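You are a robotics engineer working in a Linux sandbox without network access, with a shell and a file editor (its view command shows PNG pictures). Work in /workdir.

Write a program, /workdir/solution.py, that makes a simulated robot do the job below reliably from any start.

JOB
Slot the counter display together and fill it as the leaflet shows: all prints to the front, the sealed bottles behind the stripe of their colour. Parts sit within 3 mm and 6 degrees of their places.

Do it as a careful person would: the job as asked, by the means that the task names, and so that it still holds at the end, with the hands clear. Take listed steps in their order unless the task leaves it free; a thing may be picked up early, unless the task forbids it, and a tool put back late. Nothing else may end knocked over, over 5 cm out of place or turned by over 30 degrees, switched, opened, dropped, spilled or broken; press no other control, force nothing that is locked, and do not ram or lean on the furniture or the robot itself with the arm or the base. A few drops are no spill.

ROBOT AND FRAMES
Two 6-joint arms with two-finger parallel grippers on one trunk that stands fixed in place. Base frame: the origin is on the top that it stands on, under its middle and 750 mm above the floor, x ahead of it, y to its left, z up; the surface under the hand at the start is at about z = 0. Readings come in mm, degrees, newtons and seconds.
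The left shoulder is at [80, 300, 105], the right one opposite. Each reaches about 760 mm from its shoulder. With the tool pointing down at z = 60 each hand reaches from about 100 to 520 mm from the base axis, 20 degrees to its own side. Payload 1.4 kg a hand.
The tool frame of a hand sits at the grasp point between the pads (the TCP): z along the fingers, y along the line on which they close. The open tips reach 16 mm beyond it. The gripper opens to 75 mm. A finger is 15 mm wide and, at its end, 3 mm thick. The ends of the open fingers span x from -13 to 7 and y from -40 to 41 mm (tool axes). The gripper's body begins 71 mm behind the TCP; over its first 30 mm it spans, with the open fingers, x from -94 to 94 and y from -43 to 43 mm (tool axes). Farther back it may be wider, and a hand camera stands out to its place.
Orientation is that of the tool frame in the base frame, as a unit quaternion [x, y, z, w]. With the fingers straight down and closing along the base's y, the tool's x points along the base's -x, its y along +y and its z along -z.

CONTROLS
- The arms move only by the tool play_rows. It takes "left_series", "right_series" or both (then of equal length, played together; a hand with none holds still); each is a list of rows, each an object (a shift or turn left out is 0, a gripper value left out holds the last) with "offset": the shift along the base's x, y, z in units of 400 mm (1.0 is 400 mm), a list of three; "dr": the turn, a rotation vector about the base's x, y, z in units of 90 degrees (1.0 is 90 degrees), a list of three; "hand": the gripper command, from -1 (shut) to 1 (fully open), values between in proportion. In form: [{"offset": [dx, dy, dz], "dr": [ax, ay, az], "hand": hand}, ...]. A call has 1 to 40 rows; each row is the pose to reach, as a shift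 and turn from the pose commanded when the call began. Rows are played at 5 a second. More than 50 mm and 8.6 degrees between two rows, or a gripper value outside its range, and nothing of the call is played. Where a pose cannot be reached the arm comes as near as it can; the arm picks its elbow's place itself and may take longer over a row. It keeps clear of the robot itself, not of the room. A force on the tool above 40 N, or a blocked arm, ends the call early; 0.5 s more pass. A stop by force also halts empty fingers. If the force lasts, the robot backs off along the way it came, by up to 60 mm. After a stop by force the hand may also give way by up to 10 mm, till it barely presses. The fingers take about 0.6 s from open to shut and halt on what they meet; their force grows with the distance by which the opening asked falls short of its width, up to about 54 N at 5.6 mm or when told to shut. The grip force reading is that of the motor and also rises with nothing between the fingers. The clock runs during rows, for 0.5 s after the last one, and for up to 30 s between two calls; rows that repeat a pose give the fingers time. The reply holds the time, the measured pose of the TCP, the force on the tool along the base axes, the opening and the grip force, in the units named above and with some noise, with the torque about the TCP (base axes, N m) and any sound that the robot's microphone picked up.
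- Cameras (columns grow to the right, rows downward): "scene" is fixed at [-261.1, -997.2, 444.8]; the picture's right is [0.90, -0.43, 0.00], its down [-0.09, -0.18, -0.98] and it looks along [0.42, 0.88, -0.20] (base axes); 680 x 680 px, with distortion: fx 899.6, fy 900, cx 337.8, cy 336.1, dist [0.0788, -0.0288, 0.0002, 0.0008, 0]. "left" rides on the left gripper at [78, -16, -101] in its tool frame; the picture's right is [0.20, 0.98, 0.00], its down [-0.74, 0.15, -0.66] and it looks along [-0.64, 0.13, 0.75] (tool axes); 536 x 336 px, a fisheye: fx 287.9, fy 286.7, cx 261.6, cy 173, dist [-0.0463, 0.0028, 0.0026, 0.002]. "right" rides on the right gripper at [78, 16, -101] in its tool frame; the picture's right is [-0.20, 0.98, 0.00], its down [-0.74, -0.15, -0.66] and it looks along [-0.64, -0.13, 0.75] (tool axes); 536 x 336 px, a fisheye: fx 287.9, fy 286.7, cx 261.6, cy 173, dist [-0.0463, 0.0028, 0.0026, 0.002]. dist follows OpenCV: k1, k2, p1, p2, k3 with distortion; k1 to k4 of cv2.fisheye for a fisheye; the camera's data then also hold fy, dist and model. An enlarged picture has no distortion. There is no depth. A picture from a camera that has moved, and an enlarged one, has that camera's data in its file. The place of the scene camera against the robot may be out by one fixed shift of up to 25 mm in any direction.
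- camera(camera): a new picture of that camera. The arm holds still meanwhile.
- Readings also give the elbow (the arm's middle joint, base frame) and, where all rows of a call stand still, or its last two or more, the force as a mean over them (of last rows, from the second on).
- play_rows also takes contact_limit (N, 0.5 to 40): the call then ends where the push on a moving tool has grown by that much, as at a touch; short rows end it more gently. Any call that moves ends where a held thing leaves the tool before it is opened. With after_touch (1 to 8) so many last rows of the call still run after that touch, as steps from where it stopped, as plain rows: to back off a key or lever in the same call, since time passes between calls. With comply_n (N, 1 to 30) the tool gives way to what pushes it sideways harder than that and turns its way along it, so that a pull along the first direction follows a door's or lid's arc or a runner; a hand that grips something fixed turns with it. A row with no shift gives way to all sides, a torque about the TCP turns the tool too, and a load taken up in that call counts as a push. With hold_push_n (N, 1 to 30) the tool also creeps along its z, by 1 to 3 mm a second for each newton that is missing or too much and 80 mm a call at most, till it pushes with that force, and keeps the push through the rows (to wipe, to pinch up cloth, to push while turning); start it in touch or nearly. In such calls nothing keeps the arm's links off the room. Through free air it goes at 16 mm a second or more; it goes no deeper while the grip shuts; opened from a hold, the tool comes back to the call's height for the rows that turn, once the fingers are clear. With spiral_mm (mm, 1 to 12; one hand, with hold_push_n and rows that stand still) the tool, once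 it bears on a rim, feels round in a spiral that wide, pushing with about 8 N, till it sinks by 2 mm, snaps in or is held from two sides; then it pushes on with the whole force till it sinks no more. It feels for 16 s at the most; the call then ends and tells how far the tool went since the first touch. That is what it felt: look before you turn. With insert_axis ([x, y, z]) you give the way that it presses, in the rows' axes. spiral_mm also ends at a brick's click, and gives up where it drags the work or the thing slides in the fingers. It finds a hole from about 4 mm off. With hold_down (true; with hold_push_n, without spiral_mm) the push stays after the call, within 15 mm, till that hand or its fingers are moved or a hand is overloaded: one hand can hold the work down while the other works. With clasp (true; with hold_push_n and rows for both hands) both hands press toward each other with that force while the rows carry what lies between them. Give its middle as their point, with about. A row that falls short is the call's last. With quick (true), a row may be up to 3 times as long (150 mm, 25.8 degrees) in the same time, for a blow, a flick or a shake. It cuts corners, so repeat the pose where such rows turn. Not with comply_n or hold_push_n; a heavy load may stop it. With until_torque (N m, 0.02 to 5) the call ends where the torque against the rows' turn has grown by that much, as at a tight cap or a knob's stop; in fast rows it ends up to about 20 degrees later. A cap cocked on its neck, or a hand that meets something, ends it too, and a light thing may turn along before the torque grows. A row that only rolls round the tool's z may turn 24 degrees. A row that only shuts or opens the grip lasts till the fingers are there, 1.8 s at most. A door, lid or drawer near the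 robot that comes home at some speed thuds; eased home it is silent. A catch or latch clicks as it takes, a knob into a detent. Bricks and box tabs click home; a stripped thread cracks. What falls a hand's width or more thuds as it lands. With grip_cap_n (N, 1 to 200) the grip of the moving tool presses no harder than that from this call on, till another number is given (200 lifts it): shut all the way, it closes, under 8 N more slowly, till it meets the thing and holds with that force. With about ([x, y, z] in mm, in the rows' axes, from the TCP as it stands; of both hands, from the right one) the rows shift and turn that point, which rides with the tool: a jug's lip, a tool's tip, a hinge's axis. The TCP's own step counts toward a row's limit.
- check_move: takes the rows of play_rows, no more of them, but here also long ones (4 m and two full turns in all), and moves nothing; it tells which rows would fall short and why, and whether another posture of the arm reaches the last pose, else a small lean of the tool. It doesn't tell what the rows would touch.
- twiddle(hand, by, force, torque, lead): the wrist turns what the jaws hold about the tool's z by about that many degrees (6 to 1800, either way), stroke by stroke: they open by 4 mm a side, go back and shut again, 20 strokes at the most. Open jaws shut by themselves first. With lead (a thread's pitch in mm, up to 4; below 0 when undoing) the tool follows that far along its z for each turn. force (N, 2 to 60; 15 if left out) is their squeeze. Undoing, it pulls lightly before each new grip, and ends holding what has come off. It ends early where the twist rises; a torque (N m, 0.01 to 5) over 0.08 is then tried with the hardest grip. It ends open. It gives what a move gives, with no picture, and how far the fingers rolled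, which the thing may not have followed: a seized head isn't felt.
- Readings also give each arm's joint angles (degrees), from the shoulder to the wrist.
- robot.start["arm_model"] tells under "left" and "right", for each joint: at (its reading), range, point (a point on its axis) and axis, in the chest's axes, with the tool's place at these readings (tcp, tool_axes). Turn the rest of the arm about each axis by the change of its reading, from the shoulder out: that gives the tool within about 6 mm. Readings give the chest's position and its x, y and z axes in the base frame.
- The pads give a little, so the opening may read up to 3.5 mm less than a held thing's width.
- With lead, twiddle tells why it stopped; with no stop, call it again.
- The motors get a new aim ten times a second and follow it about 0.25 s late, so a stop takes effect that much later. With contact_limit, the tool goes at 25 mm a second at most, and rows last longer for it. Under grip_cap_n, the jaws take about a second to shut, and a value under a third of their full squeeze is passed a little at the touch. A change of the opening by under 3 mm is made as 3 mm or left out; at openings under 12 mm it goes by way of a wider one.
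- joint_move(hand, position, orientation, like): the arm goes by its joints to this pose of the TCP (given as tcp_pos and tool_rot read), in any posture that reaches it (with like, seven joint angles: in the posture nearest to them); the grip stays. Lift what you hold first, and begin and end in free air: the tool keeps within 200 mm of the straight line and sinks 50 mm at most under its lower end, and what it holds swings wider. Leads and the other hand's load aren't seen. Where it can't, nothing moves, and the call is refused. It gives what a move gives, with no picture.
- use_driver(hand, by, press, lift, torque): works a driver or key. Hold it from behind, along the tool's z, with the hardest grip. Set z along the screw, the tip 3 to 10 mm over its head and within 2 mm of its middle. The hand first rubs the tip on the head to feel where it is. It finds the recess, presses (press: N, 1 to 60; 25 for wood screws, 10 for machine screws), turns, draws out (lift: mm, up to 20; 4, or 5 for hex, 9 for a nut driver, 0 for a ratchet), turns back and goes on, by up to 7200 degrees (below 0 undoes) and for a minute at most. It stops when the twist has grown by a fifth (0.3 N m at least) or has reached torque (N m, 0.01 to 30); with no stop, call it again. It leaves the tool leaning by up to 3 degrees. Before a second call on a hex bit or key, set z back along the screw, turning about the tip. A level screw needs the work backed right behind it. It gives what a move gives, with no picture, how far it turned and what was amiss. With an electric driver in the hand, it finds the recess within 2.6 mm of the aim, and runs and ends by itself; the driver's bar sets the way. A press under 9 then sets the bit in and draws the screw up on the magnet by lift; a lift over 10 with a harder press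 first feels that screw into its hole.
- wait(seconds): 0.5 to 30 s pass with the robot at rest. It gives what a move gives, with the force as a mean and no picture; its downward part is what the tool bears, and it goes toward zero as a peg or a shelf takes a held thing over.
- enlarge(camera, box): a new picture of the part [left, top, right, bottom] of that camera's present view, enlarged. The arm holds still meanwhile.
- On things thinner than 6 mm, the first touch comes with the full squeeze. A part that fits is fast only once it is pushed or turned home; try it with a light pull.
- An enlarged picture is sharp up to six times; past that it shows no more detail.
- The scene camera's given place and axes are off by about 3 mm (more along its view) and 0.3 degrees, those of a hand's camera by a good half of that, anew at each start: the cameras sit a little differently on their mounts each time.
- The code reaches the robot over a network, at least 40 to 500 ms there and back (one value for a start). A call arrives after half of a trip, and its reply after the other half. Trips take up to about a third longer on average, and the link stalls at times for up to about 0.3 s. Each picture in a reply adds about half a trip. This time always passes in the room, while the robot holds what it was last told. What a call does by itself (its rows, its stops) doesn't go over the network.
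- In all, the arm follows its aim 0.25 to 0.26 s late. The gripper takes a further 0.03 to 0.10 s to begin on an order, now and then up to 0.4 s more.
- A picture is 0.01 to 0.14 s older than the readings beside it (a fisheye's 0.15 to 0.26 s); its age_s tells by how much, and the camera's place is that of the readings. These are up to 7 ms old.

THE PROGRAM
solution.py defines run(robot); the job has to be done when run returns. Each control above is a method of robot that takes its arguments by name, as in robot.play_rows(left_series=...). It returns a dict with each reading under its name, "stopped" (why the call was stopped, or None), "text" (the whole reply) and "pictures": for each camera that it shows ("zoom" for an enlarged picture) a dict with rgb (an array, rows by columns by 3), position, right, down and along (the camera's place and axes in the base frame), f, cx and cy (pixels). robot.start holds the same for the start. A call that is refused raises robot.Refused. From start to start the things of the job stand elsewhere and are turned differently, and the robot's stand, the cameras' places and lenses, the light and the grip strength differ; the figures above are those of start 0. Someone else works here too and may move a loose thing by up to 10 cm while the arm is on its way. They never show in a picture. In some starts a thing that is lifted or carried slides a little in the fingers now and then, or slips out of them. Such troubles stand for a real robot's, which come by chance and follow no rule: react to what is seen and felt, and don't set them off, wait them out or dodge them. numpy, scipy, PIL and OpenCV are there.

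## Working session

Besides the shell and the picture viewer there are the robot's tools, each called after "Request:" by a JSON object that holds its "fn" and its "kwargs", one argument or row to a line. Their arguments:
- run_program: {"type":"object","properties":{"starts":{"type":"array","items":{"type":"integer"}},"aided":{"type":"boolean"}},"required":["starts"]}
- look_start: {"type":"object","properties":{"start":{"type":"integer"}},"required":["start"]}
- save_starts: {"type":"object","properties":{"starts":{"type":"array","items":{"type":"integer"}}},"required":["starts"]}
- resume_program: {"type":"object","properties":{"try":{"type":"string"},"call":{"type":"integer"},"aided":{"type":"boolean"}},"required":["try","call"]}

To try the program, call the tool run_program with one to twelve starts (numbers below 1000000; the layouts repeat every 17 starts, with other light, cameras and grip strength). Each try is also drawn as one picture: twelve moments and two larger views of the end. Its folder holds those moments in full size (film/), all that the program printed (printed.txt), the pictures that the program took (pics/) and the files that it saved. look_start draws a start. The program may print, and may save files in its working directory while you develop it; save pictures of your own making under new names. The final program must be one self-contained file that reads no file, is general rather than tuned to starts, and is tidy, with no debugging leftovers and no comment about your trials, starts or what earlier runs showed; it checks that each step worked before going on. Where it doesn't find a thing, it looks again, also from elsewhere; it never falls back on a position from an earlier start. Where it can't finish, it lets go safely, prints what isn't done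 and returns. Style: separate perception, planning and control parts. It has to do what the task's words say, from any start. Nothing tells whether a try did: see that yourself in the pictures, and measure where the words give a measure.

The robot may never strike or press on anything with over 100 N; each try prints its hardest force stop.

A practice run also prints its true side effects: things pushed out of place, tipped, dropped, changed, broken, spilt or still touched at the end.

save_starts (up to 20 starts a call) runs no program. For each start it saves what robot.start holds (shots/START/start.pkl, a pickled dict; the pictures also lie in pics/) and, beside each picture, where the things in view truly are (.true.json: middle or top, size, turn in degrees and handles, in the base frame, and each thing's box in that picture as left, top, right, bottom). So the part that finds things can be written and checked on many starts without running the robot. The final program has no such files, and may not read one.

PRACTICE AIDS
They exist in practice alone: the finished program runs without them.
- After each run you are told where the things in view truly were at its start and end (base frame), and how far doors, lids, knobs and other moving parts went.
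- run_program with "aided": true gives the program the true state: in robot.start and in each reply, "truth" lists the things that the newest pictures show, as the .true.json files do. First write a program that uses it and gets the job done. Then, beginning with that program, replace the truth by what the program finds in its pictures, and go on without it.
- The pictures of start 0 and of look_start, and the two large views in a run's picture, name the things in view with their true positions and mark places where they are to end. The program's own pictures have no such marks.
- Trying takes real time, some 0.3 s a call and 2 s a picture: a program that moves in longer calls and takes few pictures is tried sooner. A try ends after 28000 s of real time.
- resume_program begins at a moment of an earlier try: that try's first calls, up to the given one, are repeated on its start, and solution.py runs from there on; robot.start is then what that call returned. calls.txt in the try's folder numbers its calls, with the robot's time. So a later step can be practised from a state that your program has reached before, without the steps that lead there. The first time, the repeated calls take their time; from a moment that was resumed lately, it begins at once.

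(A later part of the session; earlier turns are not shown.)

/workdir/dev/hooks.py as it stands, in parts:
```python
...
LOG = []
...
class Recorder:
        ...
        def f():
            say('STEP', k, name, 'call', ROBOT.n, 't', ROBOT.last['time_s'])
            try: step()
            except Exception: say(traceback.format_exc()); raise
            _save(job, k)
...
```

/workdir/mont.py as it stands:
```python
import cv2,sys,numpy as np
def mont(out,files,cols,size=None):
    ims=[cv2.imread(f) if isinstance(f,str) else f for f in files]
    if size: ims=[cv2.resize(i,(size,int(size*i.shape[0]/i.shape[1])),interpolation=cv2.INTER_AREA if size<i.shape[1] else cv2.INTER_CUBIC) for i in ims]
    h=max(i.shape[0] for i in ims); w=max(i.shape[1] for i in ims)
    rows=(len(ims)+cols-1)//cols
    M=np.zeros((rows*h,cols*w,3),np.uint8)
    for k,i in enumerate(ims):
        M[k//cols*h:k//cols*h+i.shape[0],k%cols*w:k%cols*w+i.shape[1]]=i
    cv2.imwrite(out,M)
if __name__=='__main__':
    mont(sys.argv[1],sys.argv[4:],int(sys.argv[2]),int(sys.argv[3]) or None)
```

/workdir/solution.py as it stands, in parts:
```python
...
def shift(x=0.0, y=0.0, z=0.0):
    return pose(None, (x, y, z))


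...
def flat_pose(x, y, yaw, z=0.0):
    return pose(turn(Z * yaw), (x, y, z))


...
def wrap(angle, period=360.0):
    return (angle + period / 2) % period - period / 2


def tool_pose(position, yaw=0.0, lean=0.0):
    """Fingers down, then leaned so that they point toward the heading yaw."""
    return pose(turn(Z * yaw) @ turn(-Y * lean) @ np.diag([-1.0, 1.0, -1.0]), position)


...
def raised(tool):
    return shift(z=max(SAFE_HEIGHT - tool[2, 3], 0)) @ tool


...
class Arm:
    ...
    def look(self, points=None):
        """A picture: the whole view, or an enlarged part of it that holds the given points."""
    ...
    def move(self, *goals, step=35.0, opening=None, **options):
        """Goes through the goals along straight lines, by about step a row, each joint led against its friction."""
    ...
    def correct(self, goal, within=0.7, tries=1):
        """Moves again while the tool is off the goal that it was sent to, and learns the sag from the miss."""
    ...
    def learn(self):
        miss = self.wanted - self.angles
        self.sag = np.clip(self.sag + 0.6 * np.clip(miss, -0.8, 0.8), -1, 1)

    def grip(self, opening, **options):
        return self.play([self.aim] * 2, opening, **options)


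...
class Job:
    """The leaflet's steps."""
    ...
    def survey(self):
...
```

```bash
cd /workdir; for s in 0 1 3 4; do grep -E "calibrated|STOP|NOTE|END" runs/013_start$s/trace.txt | cut -c1-170; done; awk '/STEP 4/{f=1} f' runs/013_start0/trace.txt | grep -E "STEP|fit|at \[|grip" | sed -e 's/base \[[^]]*\]//' -e 's/rack \[[^]]*\]//' | paste -sd' ' | sed -e 's/  fit/\nfit/g' -e 's/STEP/\nSTEP/g' -e 's/  */ /g' | cut -c1-200
```

```text
  calibrated [ 0.  -0.1 -1.4 -3.3 -0.3 -1.8 -0.   0.1 -0.  -0.1  1.3 -0.4 -0.   0.1 -0.2 -0.2  0.   0.  -1.4] [293.1 239.    0.    0.    0.   -0.1] [352.5  39.9   0.    0
  calibrated [-0.2  1.1 -0.5 -1.1  0.5 -0.5 -0.  -0.1  0.8  0.2  1.  -0.5 -2.3  0.1  0.1 -0.  -0.7 -3.7  0.9] [293.1 239.    0.    0.    0.   -0.1] [352.5  39.9   0.    0
END call 255 t 355.7 cpu 53.512896573
  calibrated [ 0.   1.  -0.   0.3 -0.6 -1.3 -0.2 -0.1  0.4  0.1  0.   0.8 -0.   0.  -0.1 -0.1  0.  -0.   0.9] [292.9 238.7   0.    0.    0.   -0.6] [351.1  39.5   0.    0
  calibrated [-0.7  1.3  0.1  1.1 -0.5  0.7  0.  -0.1  0.5  0.   0.7  0.3 -0.4 -0.  -0.  -0.1 -4.4 -4.6  0.3] [292.9 238.7   0.    0.    0.   -0.6] [351.1  39.5   0.    0
END call 232 t 374.8 cpu 47.495883681
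  calibrated [ 0.1  0.8 -0.6  0.1  1.3 -3.1 -0.1  0.1  0.3 -0.2 -0.3  1.5 -0.3  0.1 -0.1 -0.1  0.   0.  -0.2] [291.5 237.5   0.    0.    0.    0.4] [354.1  40.    0.    0
  calibrated [-0.2  1.2 -0.2 -2.  -1.1 -1.4 -0.  -0.1  0.8  0.1  0.6  0.6 -0.1 -0.1  0.2  0.1  1.8 -3.2  0.5] [291.5 237.5   0.    0.    0.    0.4] [354.1  40.    0.    0
END call 229 t 298.5 cpu 50.507993732
  calibrated [ 0.   0.  -1.6 -0.   2.4  2.4 -0.1 -0.1  0.2 -0.  -0.   1.4 -0.2  0.2 -0.  -0.  -0.   0.   2.7] [302.3 283.9   0.    0.    0.    0.5] [363.3  85.7   0.    0
  calibrated [ 0.5  0.1 -0.6 -2.1  2.6 -2.9  0.  -0.   0.1 -0.   0.4  0.4  0.5 -0.1  0.1 -0.  10.3 -5.7 -2.6] [302.3 283.9   0.    0.    0.    0.5] [363.3  85.7   0.    0
END call 213 t 274.7 cpu 50.04058175

STEP 4 fit the long divider call 85 t 142.5 
fit 88 rack 0.51 ld 0.73 lsd 0.80 rsd 0.78 fb 0.72 pt 0.74 
fit 91 rack 0.57 ld 0.60 lsd 0.60 rsd 0.74 fb 0.85 pt 0.76 grip 95 l 2.0 [-1. 1.2 0.9] 
fit 98 base 0.81 lsb 0.84 rsb 0.53 ld 0.54 at [ 5.5 -24.3 91. -2.4 20.4 93.2] rot [-0.4 -1. 19.9] hand [-6. -0.1 42.4 0.1 -9.7 0.2] F [ 3.1 -1.7 1.4] 
fit 101 base 0.91 lsb 0.86 rsb 0.46 ld 0.59 at [ 5.2 -23.1 84.4 -2.7 21.7 84.7] rot [-0.1 -0.2 20. ] hand [-5.9 -0.2 42.1 0.2 -9.5 0.2] F [-2.4 -1. -1.5] 
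fit 105 base 0.79 lsb 0.87 rsb 0.31 ld 0.58 at [ 2.5 -22.8 15.4 -5.3 21.7 15.5] rot [ 0.1 -0. 19.9] hand [-5.9 -0.3 42.1 0.2 -9.5 0.2] F [-2.6 -0.2 -1.4] 
fit 109 base 0.75 lsb 0.55 rsb 0.55 ld 0.77 at [-0.1 0.5 13.4 -0.1 1.2 13. ] rot [0.4 0.2 0.3] hand [-5.9 -0.3 42.1 0.3 -9.5 0.2] F [-1.7 1.3 -2.6] 
fit 113 base 0.71 lsb 0.79 rsb 0.40 ld 0.51 at [-0.1 -0.2 12.3 -0.1 -0.7 11.4] rot [ 0.1 0.4 -0.2] hand [-5.9 -0.3 42. 0.3 -9.5 0.2] F [-0.2 -0.8 0.9] 
fit 115 base 0.68 lsb 0.76 rsb 0.00 ld 0.47 at [-0.7 0.3 0.9 -0.7 0.1 -0.1] rot [-0.2 0.5 -0.1] hand [-5.8 -0.3 42. 0.3 -9.5 0.2] F [ 0.5 -1.3 5.6] 
fit 117 base 0.68 lsb 0.45 rsb 0.00 ld 0.50 at [-0.9 0.5 1. -0.9 0.3 0. ] rot [ 0.1 0.4 -0.1] hand [-5.9 -0.3 42. 0.3 -9.5 0.2] F [ 1.7 -2.4 6.6] grip 119 l 13.9 [-0.4 -0.6 2.3] 
fit 121 base 0.73 lsb 0.89 rsb 0.30 ld 0.55 
STEP 5 fit the left short divider call 121 t 187.8 
fit 124 rack 0.62 lsd 0.79 rsd 0.70 fb 0.92 pt 0.73 
fit 127 rack 0.74 lsd 0.74 rsd 0.28 fb 0.93 pt 0.74 grip 129 l 2.0 [-1.4 0.7 1. ] 
fit 132 base 0.84 lsb 0.90 rsb 0.85 ld 0.49 lsd 0.37 at [ 1. -0.1 64. 1. -0.6 63.4] rot [ 0.2 0.4 -0.3] hand [-26.3 -0.2 43.2 0.1 -14.9 0. ] F [ 3.2 -2.2 2.5] 
fit 135 base 0.82 lsb 0.90 rsb 0.00 ld 0.50 lsd 0.45 at [-1. 1.2 60.9 -1. 1. 60.3] rot [-0.2 0.4 -0.1] hand [-26. -0.3 43.3 0.2 -14.8 0.1] F [-2.4 0.8 -4. ] 
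fit 139 base 0.84 lsb 0.91 rsb 0.00 ld 0.47 lsd 0.38 at [ 0.9 -0. 53.9 0.9 0.5 54.1] rot [-0.1 -0.2 0.3] hand [-26. -0.3 43.3 0.2 -14.8 0. ] F [ 2.1 0.7 -0.6] 
fit 141 base 0.73 lsb 0.89 rsb 0.00 ld 0.47 lsd 0.55 at [-1.9 1. 40.5 -1.9 1.1 40.8] rot [ 0.1 -0.2 0.1] hand [-26.2 -0.3 43.2 0.2 -14.7 0. ] F [ 1.3 -0.6 1.7] 
fit 145 base 0.70 lsb 0.88 rsb 0.00 ld 0.72 lsd 0.58 at [-0.6 1.3 28.9 -0.6 1.4 29.1] rot [ 0.4 -0.1 0.1] hand [-26.2 -0.3 43.2 0.2 -14.7 0. ] F [ 3.4 -3.3 1.5] 
fit 149 base 0.68 lsb 0.89 rsb 0.00 ld 0.75 lsd 0.80 at [-0.6 0.3 27.9 -0.6 0.4 27.8] rot [0.1 0.1 0.1] hand [-26.1 -0.3 43.3 0.3 -14.6 0. ] F [-0.6 1.3 -1.2] 
fit 151 base 0.71 lsb 0.88 rsb 0.00 ld 0.61 lsd 0.69 at [ 0.9 0.3 14.3 0.9 0.2 14.9] rot [ 0.1 -0.4 -0. ] hand [-26.1 -0.3 43.3 0.4 -14.5 0. ] F [-0.1 -0.3 1.7] 
fit 155 base 0.66 lsb 0.87 rsb 0.00 ld 0.82 lsd 0.62 at [-0.6 0.3 10.4 -0.6 0.5 10. ] rot [0.3 0.3 0.1] hand [-26.1 -0.3 43.4 0.4 -14.5 0. ] F [ 1.3 0.1 -0.9] 
fit 157 base 0.69 lsb 0.82 rsb 0.00 ld 0.60 lsd 0.36 at [ 0.7 -0. 0.1 0.7 0.1 0.7] rot [-0. -0.4 0.1] hand [-26.2 -0.3 43.3 0.4 -14.5 0.1] F [-0.1 0.2 4.7] 
fit 159 base 0.66 lsb 0.81 rsb 0.00 ld 0.78 lsd 0.33 at [ 0.8 -0. -0. 0.8 0.1 0.6] rot [ 0. -0.4 0.1] hand [-26.2 -0.3 43.4 0.4 -14.4 0.1] F [-1.2 1. 6. ] grip 161 l 13.9 [-2.2 0.1 -0.8] 
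fit 163 base 0.84 lsb 0.86 rsb 0.59 ld 0.75 lsd 0.41 
STEP 6 fit the right short divider call 163 t 238.8 
fit 166 rack 0.60 rsd 0.76 fb 0.94 pt 0.68 
fit 169 rack 0.65 rsd 0.68 fb 0.96 pt 0.47 grip 173 l 2.0 [-3.2 1.5 -0.3] 
fit 176 base 0.85 lsb 0.83 rsb 0.88 ld 0.56 lsd 0.63 rsd 0.75 at [ 0.3 -3.8 67.1 0.3 -3.9 66.6] rot [-0.4 0.3 -0.1] hand [-23.9 0. 43.8 0.2 -15. 0.1] F [ 2.8 -1.8 1.4] 
fit 179 base 0.80 lsb 0.79 rsb 0.90 ld 0.60 lsd 0.55 rsd 0.44 at [-0.8 -1.2 61.3 -0.8 -1.5 60.9] rot [ 0.2 0.2 -0.1] hand [-23.9 -0.1 43.6 0.3 -15. 0.1] F [-1.4 0.1 -0.3] 
fit 183 base 0.82 lsb 0.66 rsb 0.94 ld 0.61 lsd 0.56 rsd 0.36 at [-0.1 0.3 53.7 -0.1 0.2 53.6] rot [ 0.3 0.1 -0.1] hand [-24. -0.1 43.4 0.3 -15.1 0.1] F [ 2.6 -1.9 1.4] 
fit 185 base 0.77 lsb 0.61 rsb 0.86 ld 0.60 lsd 0.44 rsd 0.33 at [-0.8 0.6 38.3 -0.8 0.5 38.3] rot [ 0.2 -0. -0.1] hand [-24.1 -0.1 43.3 0.3 -15.1 0.1] F [ 2.5 -1.4 1.1] 
fit 189 base 0.77 lsb 0.67 rsb 0.90 ld 0.56 lsd 0.37 rsd 0.63 at [ 0.4 0. 28.9 0.4 0.2 28.7] rot [0. 0.1 0.1] hand [-24.3 -0.2 43. 0.3 -15.2 0.2] F [-0.4 -0.8 -0.3] 
fit 191 base 0.81 lsb 0.60 rsb 0.85 ld 0.53 lsd 0.42 rsd 0.69 at [ 4.2 -0.9 24. 4.2 -0.8 25.4] rot [-0.2 -1. 0.1] hand [-24.6 -0.2 42.8 0.3 -15.3 0.2] F [ 1.6 -0.8 7.8] 
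fit 194 base 0.77 lsb 0.67 rsb 0.90 ld 0.59 lsd 0.42 rsd 0.66 at [ 1. 0.1 28.6 0.9 0.4 29. ] rot [-0.1 -0.3 0.2] hand [-24.4 -0.2 42.9 0.4 -15.3 0.1] F [0.7 0.8 0.8] 
fit 196 base 0.81 lsb 0.60 rsb 0.88 ld 0.54 lsd 0.35 rsd 0.69 at [ 3.5 -0.1 24. 3.4 -0.1 25.3] rot [-0.1 -0.9 0. ] hand [-24.6 -0.2 42.8 0.3 -15.3 0.2] F [1.3 0.2 9.2] 
fit 200 base 0.71 lsb 0.67 rsb 0.89 ld 0.58 lsd 0.40 rsd 0.45 at [ 1.2 0.5 28.7 1.2 0.6 29.2] rot [ 0. -0.3 0. ] hand [-24.6 -0.2 42.8 0.3 -15.3 0.2] F [ 0.3 -1.7 1.7] 
fit 203 base 0.68 lsb 0.67 rsb 0.88 ld 0.56 lsd 0.39 rsd 0.44 at [ 0.7 0.6 28.5 0.7 0.7 29. ] rot [ 0. -0.3 0.1] hand [-24.6 -0.2 42.8 0.3 -15.3 0.2] F [-0.9 1.4 -0.8] 
fit 205 base 0.81 lsb 0.60 rsb 0.86 ld 0.55 lsd 0.40 rsd 0.70 at [ 4.4 -0.3 23.7 4.4 -0.2 25.7] rot [-0.1 -1.4 0.1] hand [-24.6 -0.2 42.8 0.3 -15.2 0.2] F [-0.3 0.2 10. ] 
fit 209 base 0.66 lsb 0.67 rsb 0.88 ld 0.57 lsd 0.54 rsd 0.69 at [ 1.1 -0.1 29. 1. 0.3 29.5] rot [-0.2 -0.4 0.3] hand [-24.6 -0.2 42.8 0.3 -15.2 0.2] F [ 3.5 -1.4 0.9] 
fit 213 base 0.77 lsb 0.64 rsb 0.91 ld 0.58 lsd 0.51 rsd 0.65 at [-0.5 0.1 28.1 -0.5 -0.1 28. ] rot [ 0.2 0.1 -0.1] hand [-24.6 -0.2 42.8 0.3 -15.1 0.2] F [-0.9 0.1 0.4] 
fit 215 base 0.72 lsb 0.00 rsb 0.88 ld 0.49 lsd 0.49 rsd 0.54 at [ 0.3 0. 15.3 0.3 0.5 15.4] rot [-0.1 -0.1 0.3] hand [-24.6 -0.2 42.8 0.3 -15.1 0.2] F [-1. -0.9 1.4] 
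fit 218 base 0.70 lsb 0.00 rsb 0.88 ld 0.46 lsd 0.46 rsd 0.57 at [-0.1 0.3 11.2 -0.1 0.4 11.3] rot [-0.1 -0.1 0.1] hand [-24.6 -0.2 42.8 0.3 -15. 0.1] F [1.3 1.5 0.4] 
fit 220 base 0.61 lsb 0.00 rsb 0.45 ld 0.16 lsd 0.33 rsd 0.48 at [-0.1 0.3 0.7 -0.1 0.5 0. ] rot [0.1 0.4 0.2] hand [-24.9 -0.3 42.5 0.3 -15. 0.2] F [0.9 0.3 6.2] 
fit 222 base 0.57 lsb 0.00 rsb 0.17 ld 0.17 lsd 0.32 rsd 0.50 at [-0.1 0.2 0.8 -0.1 0.4 1. ] rot [-0. -0.2 0.1] hand [-24.9 -0.3 42.6 0.3 -15. 0.2] F [ 1.2 -0.2 7.1] grip 224 l 13.9 [-1. 2.2 0.5] 
fit 226 base 0.78 lsb 0.62 rsb 0.89 ld 0.52 lsd 0.36 rsd 0.37 
STEP 7 fit the front board call 226 t 317.1 
fit 229 rack 0.48 fb 0.78 pt 0.75 
fit 232 rack 0.51 fb 0.68 pt 0.74 grip 235 l 3.1 [-2.1 2.7 0.5] 
fit 238 base 0.75 lsb 0.77 rsb 0.82 ld 0.60 lsd 0.41 rsd 0.42 fb 0.64 at [-0.4 -6.6 66.6 -0.4 -6.9 66.6] rot [-0.5 0. -0.1] hand [ -7.4 0.2 43.6 0.5 -11.9 0.2] F [ 2.4 -2.3 2. ] 
fit 241 base 0.79 lsb 0.40 rsb 0.90 ld 0.61 lsd 0.47 rsd 0.43 fb 0.83 at [-0.1 -4.6 62. -0.1 -4.5 61.8] rot [0.1 0.1 0.1] hand [ -7.2 0.1 43. 0.2 -11.9 0.2] F [-0.6 0.3 -2.1] 
fit 243 base 0.86 lsb 0.34 rsb 0.72 ld 0.48 lsd 0.44 rsd 0.61 fb 0.83 at [ 0.3 -2.6 46. 0.3 -2.8 46.2] rot [ 0.3 -0.1 -0.1] hand [ -6.9 0.1 42.6 0.1 -11.8 0.1] F [-0.3 -1.7 1.5] 
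fit 247 base 0.86 lsb 0.31 rsb 0.74 ld 0.48 lsd 0.40 rsd 0.59 fb 0.79 at [ 0.6 -0.2 42.9 0.6 0. 42.9] rot [-0.1 0. 0.1] hand [ -6.7 0.1 42.4 0.1 -11.8 0.1] F [ 1. -0.7 -0.5] 
fit 249 base 0.81 lsb 0.20 rsb 0.71 ld 0.45 lsd 0.41 rsd 0.60 fb 0.78 at [-0.5 0.1 30.1 -0.5 -0.2 29.9] rot [ 0.1 0.1 -0.2] hand [ -6.7 0.1 42.2 0.1 -11.7 0.1] F [ 0. -1.2 1.7] 
fit 251 base 0.83 lsb 0.13 rsb 0.00 ld 0.51 lsd 0.79 rsd 0.66 fb 0.79 at [-0.6 -0.2 1.8 -0.6 0.1 1.3] rot [-0.2 0.2 0.1] hand [ -6.6 0.1 42.1 0.1 -11.7 0.1] F [1.8 0.1 9.9] grip 253 l 13.9 [1.8 1.6 1.
fit 255 base 0.75 lsb 0.75 rsb 0.63 ld 0.38 lsd 0.45 rsd 0.64 fb 0.62
```

```bash
cd /workdir; mkdir -p bak; cp -r src bak/src_013; cat > dev/e7.py <<'E'
STOP=1
def run(robot):
    job = Job(robot); arm = job.left
    job.survey()
    T = {}
    def note(r):
        for t in r.get('truth', []):
            if 'sealed' in t['name']: T[tuple(t['centre'])] = t
    note(robot.start)
    for st in (tool_pose((230, 360, 185), 50, 5), tool_pose((370, 350, 170), 80, 10), tool_pose((220, 500, 185), 0, 5), tool_pose((330, 400, 175), 10, 10)):
        arm.move(st, opening=75); arm.learn(); v = arm.look(); note(LOG[-1][3]); LOG.append(('view', v.call, dict(camera=v.pose, tool=arm.tool), {}))
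    def shot(points=None):
        v = arm.look(points); LOG.append(('view', v.call, dict(camera=v.pose, tool=arm.tool), {}))
    LOG.append(('truth', 0, T, {}))
    for k, colour in enumerate(('lemon', 'mint', 'rose')):
        t = min((t for t in T.values() if colour in t['name']), key=lambda t: t['centre'][1])
        x, y, z = t['centre']; top = t['foot_top_z'][1]
        pts = np.array([(x + a, y + b, c) for a in (-22, 22) for b in (-22, 22) for c in (0, top)])
        h = wrap(t['yaw'], 180); h = h if h > -60 else h + 180
        h0 = 0 if h < 100 else h - 100; h -= h0
        arm.move(raised(arm.tool), tool_pose((x, y, top + 35), h, 5), opening=44); arm.learn(); shot(); shot(pts)
        g = tool_pose((x, y, top - 6), h, 5)
        arm.move(g, step=12); arm.correct(g, 1.2, 2); shot()
        arm.grip(0, grip_cap_n=25); shot()
        arm.move(shift(z=60) @ g, step=15); shot(); shot(pts + (0, 0, 60))
        c = job.base.pose @ tool_pose((22.5, 45 * (1 - k), 20 + 120.5 - 6), -h0, 5)
        arm.move(shift(z=60) @ g, shift(z=65) @ c, shift(z=40) @ c); shot()
        arm.move(shift(z=-2) @ c, step=10); shot(); arm.grip(40); arm.move(shift(z=45) @ c, step=15); shot()
E
cat src/*.py dev/e7.py dev/hooks.py > solution.py
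```

```text
(no output)
```

Request:
{"fn": "run_program", "kwargs": {
  "starts": [0,1,8],
  "aided": true
}}

```text
start 0: the program ran to its end; ended at 102 s after 74 calls; force stops 0; side effects: none; picture: runs/014_start0/film.png
truly, at the start (base frame, mm): short divider middle [266.0, 40.0, 33.0], turned -90.0 degrees; short divider middle [300.0, 40.0, 33.0], turned -90.0 degrees; long divider middle [335.0, 40.0, 33.0], turned -90.0 degrees; striped front board middle [369.0, 40.0, 34.0], turned -90.0 degrees; sloped side board middle [403.0, 40.0, 51.0], turned -90.0 degrees; sloped side board middle [437.0, 40.0, 51.0], turned -90.0 degrees; tall sign board middle [474.0, 40.0, 101.0], turned -90.0 degrees; sealed lemon spray middle [402.0, 499.0, 64.0], turned 8.0 degrees; sealed mint spray middle [271.0, 480.0, 64.0], turned 58.0 degrees; sealed rose spray middle [346.0, 425.0, 64.0], turned 108.0 degrees; sealed lemon spray middle [281.0, 415.0, 64.0], turned 158.0 degrees; sealed mint spray middle [411.0, 434.0, 64.0], turned -152.0 degrees; sealed rose spray middle [337.0, 490.0, 64.0], turned -102.0 degrees; dust cap middle [395.0, -248.0, 112.0], turned 40.0 degrees; black spray button middle [395.0, -248.0, 113.0], slid to -0.0 (shut 0.0, open 6.0); sprayer middle [395.0, -248.0, 56.0], turned 40.0 degrees
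truly, at the end (base frame, mm): price ticket middle [234.0, 40.0, 24.0], turned -90.0 degrees; short divider middle [266.0, 40.0, 33.0], turned -90.0 degrees; short divider middle [300.0, 32.0, 33.0], turned -90.0 degrees; long divider middle [335.0, 40.0, 33.0], turned -90.0 degrees; striped front board middle [369.0, 40.0, 34.0], turned -90.0 degrees; sloped side board middle [403.0, 40.0, 51.0], turned -90.0 degrees; sloped side board middle [437.0, 40.0, 51.0], turned -90.0 degrees; tall sign board middle [474.0, 40.0, 101.0], turned -90.0 degrees; sealed lemon spray middle [402.0, 499.0, 64.0], turned 8.0 degrees; sealed mint spray middle [271.0, 480.0, 64.0], turned 58.0 degrees; sealed rose spray middle [501.0, 349.0, 20.0], turned 27.0 degrees; sealed lemon spray middle [306.0, 276.0, 80.0], turned 167.0 degrees; sealed mint spray middle [304.0, 135.0, 30.0], turned 176.0 degrees; sealed rose spray middle [337.0, 490.0, 64.0], turned -102.0 degrees; dust cap middle [395.0, -248.0, 112.0], turned 40.0 degrees; black spray button middle [395.0, -248.0, 113.0], slid to -0.0 (shut 0.0, open 6.0)
truly, parts that move: black spray button slides from 0 (shut) to 6 (open) mm: -0 at the start, -0 to -0 on the way, -0 at the end

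start 1: the program ran to its end; ended at 121 s after 73 calls; force stops 0; side effects: none; picture: runs/014_start1/film.png
truly, at the start (base frame, mm): price ticket middle [234.0, 40.0, 24.0], turned -90.0 degrees; short divider middle [266.0, 40.0, 33.0], turned -90.0 degrees; short divider middle [300.0, 40.0, 33.0], turned -90.0 degrees; long divider middle [335.0, 40.0, 33.0], turned -90.0 degrees; striped front board middle [369.0, 40.0, 34.0], turned -90.0 degrees; sloped side board middle [403.0, 40.0, 51.0], turned -90.0 degrees; sloped side board middle [437.0, 40.0, 51.0], turned -90.0 degrees; tall sign board middle [474.0, 40.0, 101.0], turned -90.0 degrees; sealed lemon spray middle [413.0, 478.0, 64.0], turned -5.0 degrees; sealed mint spray middle [282.0, 489.0, 64.0], turned 45.0 degrees; sealed rose spray middle [396.0, 405.0, 64.0], turned 89.0 degrees; sealed lemon spray middle [322.0, 411.0, 64.0], turned -25.0 degrees; sealed mint spray middle [411.0, 326.0, 60.0], turned 114.0 degrees; sealed rose spray middle [348.0, 483.0, 64.0], turned -115.0 degrees; dust cap middle [395.0, -248.0, 112.0], turned 40.0 degrees; black spray button middle [395.0, -248.0, 113.0], slid to -0.0 (shut 0.0, open 6.0)
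truly, at the end (base frame, mm): price ticket middle [234.0, 40.0, 24.0], turned -90.0 degrees; short divider middle [266.0, 40.0, 33.0], turned -90.0 degrees; short divider middle [300.0, 40.0, 33.0], turned -90.0 degrees; long divider middle [335.0, 40.0, 33.0], turned -90.0 degrees; striped front board middle [369.0, 40.0, 34.0], turned -90.0 degrees; sloped side board middle [403.0, 40.0, 51.0], turned -90.0 degrees; sloped side board middle [437.0, 40.0, 51.0], turned -90.0 degrees; tall sign board middle [474.0, 40.0, 101.0], turned -90.0 degrees; sealed lemon spray middle [413.0, 478.0, 64.0], turned -5.0 degrees; sealed mint spray middle [282.0, 489.0, 64.0], turned 45.0 degrees; sealed rose spray middle [319.0, 195.0, 80.0], turned 0.0 degrees; sealed lemon spray middle [309.0, 282.0, 80.0], turned -8.0 degrees; sealed mint spray middle [299.0, 228.0, 80.0], turned -37.0 degrees; sealed rose spray middle [348.0, 483.0, 64.0], turned -115.0 degrees; dust cap middle [395.0, -248.0, 112.0], turned 40.0 degrees; black spray button middle [395.0, -248.0, 113.0], slid to -0.0 (shut 0.0, open 6.0)
truly, parts that move: black spray button slides from 0 (shut) to 6 (open) mm: -0 at the start, -0 to -0 on the way, -0 at the end

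start 8: the program ran to its end; ended at 102 s after 73 calls; force stops 0; side effects: display bottle is still touched; picture: runs/014_start8/film.png
truly, at the start (base frame, mm): price ticket middle [234.0, 40.0, 24.0], turned -90.0 degrees; short divider middle [266.0, 40.0, 33.0], turned -90.0 degrees; short divider middle [300.0, 40.0, 33.0], turned -90.0 degrees; long divider middle [335.0, 40.0, 33.0], turned -90.0 degrees; striped front board middle [369.0, 40.0, 34.0], turned -90.0 degrees; sloped side board middle [403.0, 40.0, 51.0], turned -90.0 degrees; sloped side board middle [437.0, 40.0, 51.0], turned -90.0 degrees; tall sign board middle [474.0, 40.0, 101.0], turned -90.0 degrees; sealed lemon spray middle [372.0, 463.0, 64.0], turned 0.0 degrees; sealed mint spray middle [240.0, 462.0, 64.0], turned 50.0 degrees; sealed rose spray middle [306.0, 397.0, 64.0], turned 100.0 degrees; sealed lemon spray middle [240.0, 396.0, 64.0], turned 150.0 degrees; sealed mint spray middle [461.0, 337.0, 60.0], turned 129.0 degrees; sealed rose spray middle [306.0, 463.0, 64.0], turned -110.0 degrees; dust cap middle [395.0, -248.0, 112.0], turned 40.0 degrees; black spray button middle [395.0, -248.0, 113.0], slid to -0.0 (shut 0.0, open 6.0)
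truly, at the end (base frame, mm): price ticket middle [234.0, 40.0, 24.0], turned -90.0 degrees; short divider middle [266.0, 40.0, 33.0], turned -90.0 degrees; short divider middle [301.0, 26.0, 33.0], turned -90.0 degrees; long divider middle [335.0, 40.0, 33.0], turned -90.0 degrees; striped front board middle [369.0, 40.0, 34.0], turned -90.0 degrees; sloped side board middle [403.0, 40.0, 51.0], turned -90.0 degrees; sloped side board middle [437.0, 40.0, 51.0], turned -90.0 degrees; tall sign board middle [474.0, 40.0, 100.0], turned -90.0 degrees; sealed lemon spray middle [372.0, 463.0, 64.0], turned 0.0 degrees; sealed mint spray middle [240.0, 462.0, 64.0], turned 50.0 degrees; sealed rose spray middle [311.0, 201.0, 117.0], turned -14.0 degrees; sealed lemon spray middle [533.0, 229.0, 20.0], turned 6.0 degrees; sealed mint spray middle [304.0, 130.0, 34.0], turned 179.0 degrees; sealed rose spray middle [306.0, 463.0, 64.0], turned -110.0 degrees; dust cap middle [395.0, -248.0, 112.0], turned 40.0 degrees; black spray button middle [395.0, -248.0, 113.0], slid to -0.0 (shut 0.0, open 6.0)
truly, parts that move: black spray button slides from 0 (shut) to 6 (open) mm: -0 at the start, -0 to -0 on the way, -0 at the end
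```

```bash
cd /workdir; grep -E "grip|STOP|NOTE|calibrated" runs/014_start*/trace.txt | cut -c1-200; ls runs/014_start0/pics/*.png | tail -32 | head -14 | xargs -n1 basename | paste -sd' '; f=($(ls runs/014_start0/pics/*.png | tail -31)); python3 mont.py v/a.png 3 536 ${f[@]:0:5} ${f[@]:6:3} ${f[@]:10:2} ${f[@]:12:2}
```

```text
runs/014_start0/trace.txt:  calibrated [ 0.   0.1 -0.9 -3.5 -0.3 -1.9 -0.1  0.1 -0.  -0.   1.2 -0.4  0.1  0.1 -0.2 -0.2 -0.  -0.  -0. ] [293.3 238.9   0.    0.    0.   -0.2] [352.4  39.6   0.    0.   
runs/014_start0/trace.txt:  grip 27 l 18.7 [ 1.1  1.9 -0.2]
runs/014_start0/trace.txt:  grip 36 l 39.8 [2.1 0.1 2. ]
runs/014_start0/trace.txt:  grip 45 l 18.7 [-1.7 -0.3  0. ]
runs/014_start0/trace.txt:  grip 54 l 39.8 [ 2.9 -1.2  2.3]
runs/014_start0/trace.txt:  grip 63 l 18.7 [-0.3  1.5 -0.2]
runs/014_start0/trace.txt:  grip 72 l 39.8 [1.9 0.5 1.5]
runs/014_start1/trace.txt:  calibrated [-0.   0.1 -0.5 -0.4 -0.6 -1.1  0.   0.2  0.3  0.1  0.9  0.   0.7  0.  -0.  -0.1 -0.   0.  -1.5] [292.5 239.9   0.    0.    0.   -0.3] [351.8  40.1   0.    0.   
runs/014_start1/trace.txt:  grip 26 l 18.7 [2.2 1.7 1.1]
runs/014_start1/trace.txt:  grip 35 l 39.8 [0.6 0.2 0. ]
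runs/014_start1/trace.txt:  grip 43 l 18.7 [-1.5 -1.7  0.4]
runs/014_start1/trace.txt:  grip 52 l 39.8 [ 0.1 -0.5  0.3]
runs/014_start1/trace.txt:  grip 62 l 18.7 [-2.3  0.3  1.1]
runs/014_start1/trace.txt:  grip 71 l 39.8 [-0.1  0.1  0.4]
runs/014_start8/trace.txt:  calibrated [ 0.1  0.8  0.2  1.8 -0.  -0.8 -0.1  0.   0.8 -0.3 -0.8  2.4  0.4  0.1 -0.1 -0.1  0.  -0.   0.2] [292.9 238.5   0.    0.    0.   -0.4] [350.8  39.7   0.    0.   
runs/014_start8/trace.txt:  grip 26 l 18.8 [2.4 0.4 2.2]
runs/014_start8/trace.txt:  grip 35 l 39.8 [3.2 1.8 1.3]
runs/014_start8/trace.txt:  grip 44 l 18.8 [ 3.7 -0.2  0.9]
runs/014_start8/trace.txt:  grip 53 l 39.8 [ 3.1 -1.1  1.8]
runs/014_start8/trace.txt:  grip 61 l 18.8 [2.9 0.5 1.5]
runs/014_start8/trace.txt:  NOTE 70 left hand out of reach, approached as far as the arm can row 1 (row 1: the arm can't take that pose from this posture; short by 0.0 mm and 4.0 degrees)
runs/014_start8/trace.txt:  grip 71 l 39.8 [ 0.2 -0.1 -0.7]
014_left.png 017_left.png 019_left.png 022_left.png 024_left.png 026_left.png 027_zoom.png 031_left.png 034_left.png 036_left.png 037_zoom.png 040_left.png 042_left.png 046_left.png
```

View /workdir/v/a.png

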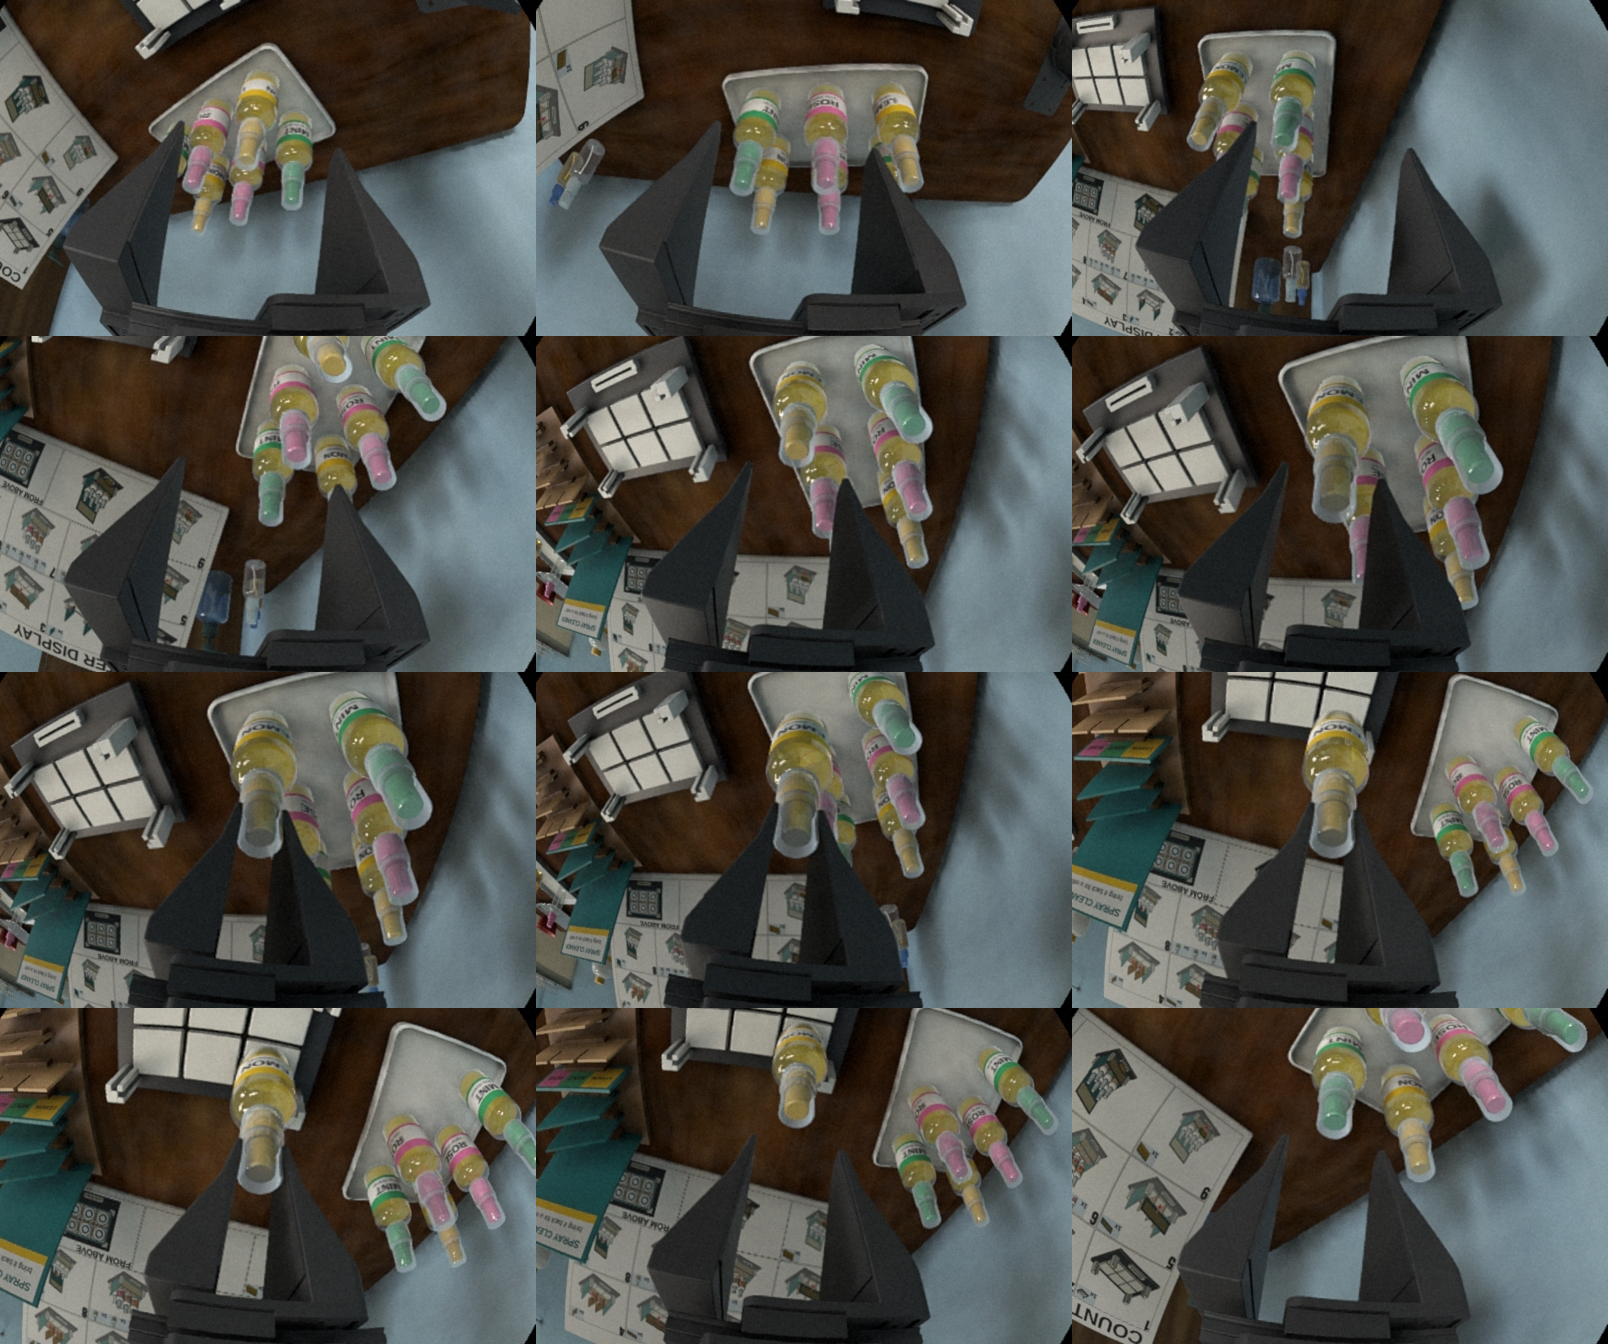

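```bash
cd /workdir; f=($(ls runs/014_start0/pics/*zoom.png)); g=($(ls runs/014_start8/pics/*zoom.png)); python3 -c "
import cv2; print(cv2.imread('${f[0]}').shape)"; cat ${f[0]%.png}.json | tr -d ' \n'; python3 mont.py v/a.png 3 560 ${f[0]} ${f[1]} ${f[3]} ${g[1]} ${g[2]} ${g[5]}
```

```text
(536, 536, 3)
{"position":[200.0,426.0,258.6],"right":[0.1329,0.9899,-0.0492],"down":[0.7388,-0.0658,0.6706],"along":[0.6606,-0.1254,-0.7401],"f":789.8,"cx":284.1,"cy":557.7,"age_s":0.205}
```

View /workdir/v/a.png

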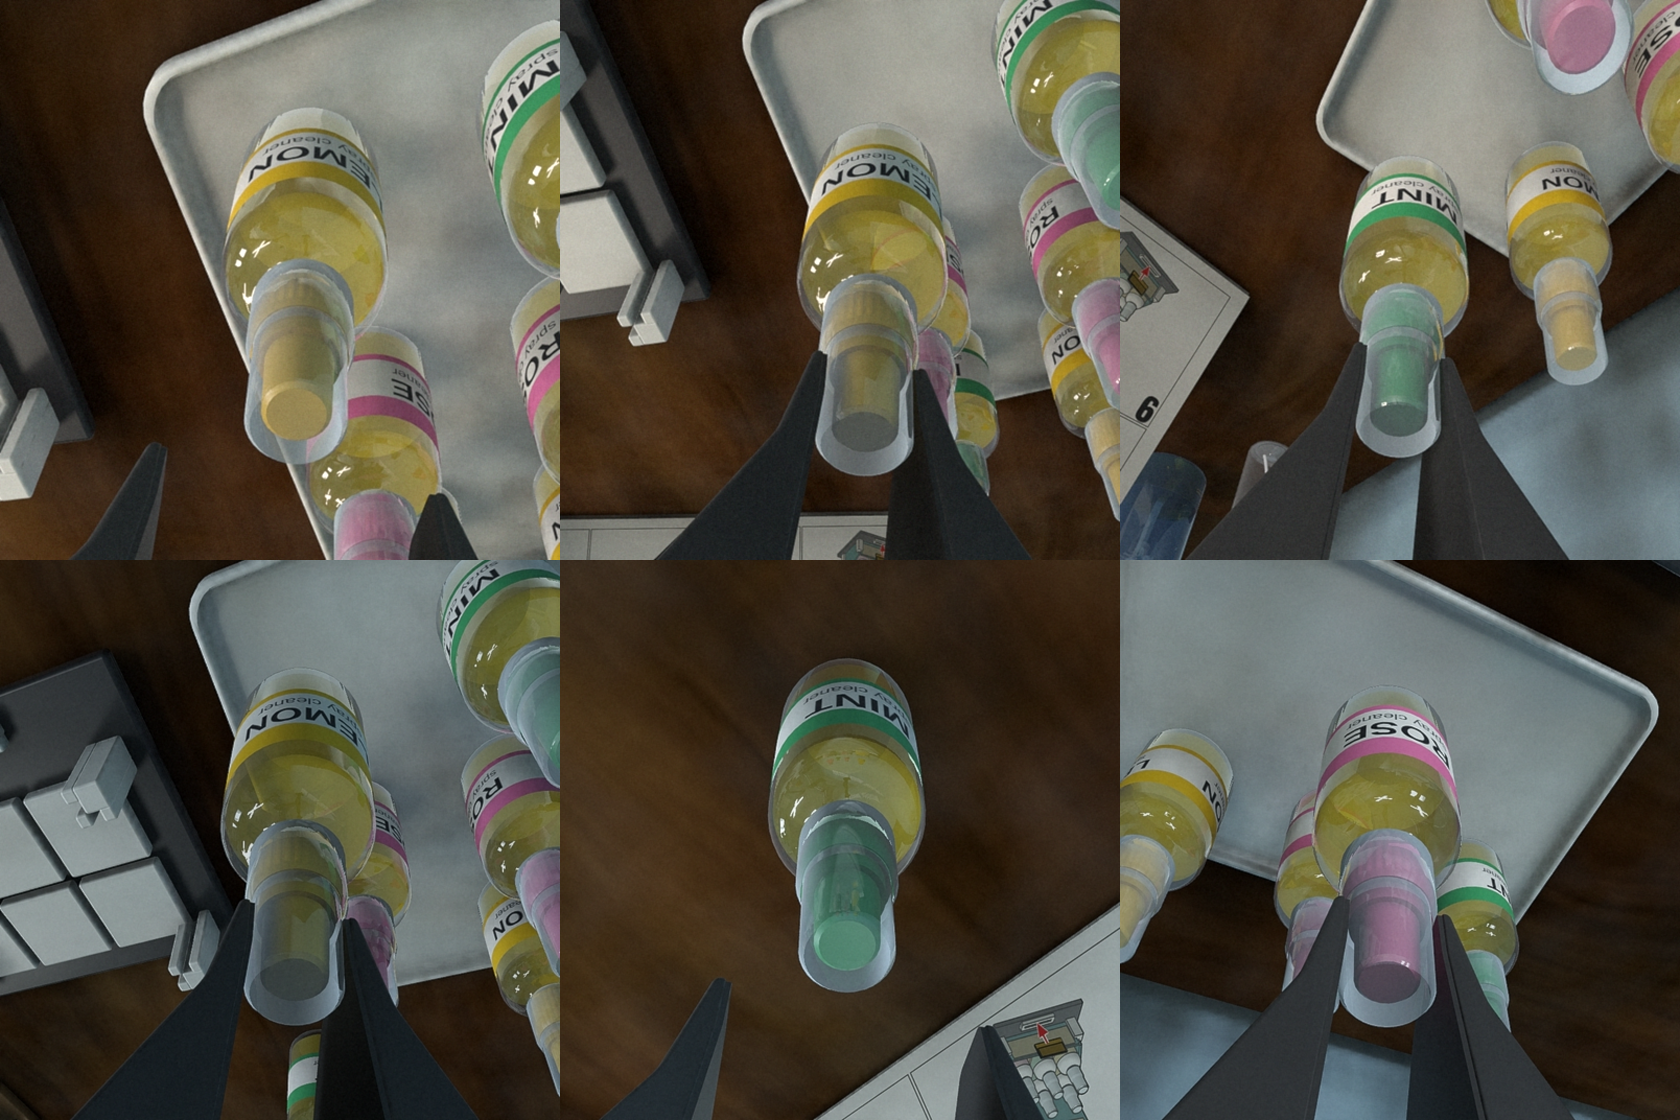

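```bash
cd /workdir; cat > dev/e8.py <<'E'
STOP=1
def run(robot):
    job = Job(robot); arm = job.left
    job.survey()
    T = {}
    for e in LOG:
        if e[0] in ('start', 'camera'):
            for t in e[3].get('truth', []):
                if 'sealed' in t['name']: T[tuple(t['centre'])] = t
    def shot(points=None):
        v = arm.look(points); LOG.append(('view', v.call, dict(camera=v.pose, tool=arm.tool), {}))
    LOG.append(('truth', 0, T, {}))
    t = min(T.values(), key=lambda t: t['centre'][1])
    x, y, z = t['centre']; top = t['foot_top_z'][1]
    pts = np.array([(x + a, y + b, c) for a in (-22, 22) for b in (-22, 22) for c in (0, top)])
    for h, z, lean, d in ((0, 150, 20, 70), (0, 95, 45, 70), (30, 95, 45, 70), (60, 95, 40, 70), (85, 110, 30, 70), (30, 150, 20, 70)):
        g = flat_pose(x, y, h) @ tool_pose((-d, 0, z), 0, lean)
        arm.move(g, opening=75); arm.learn(); shot(pts)
E
cat src/*.py dev/e8.py dev/hooks.py > solution.py
```

```text
(no output)
```

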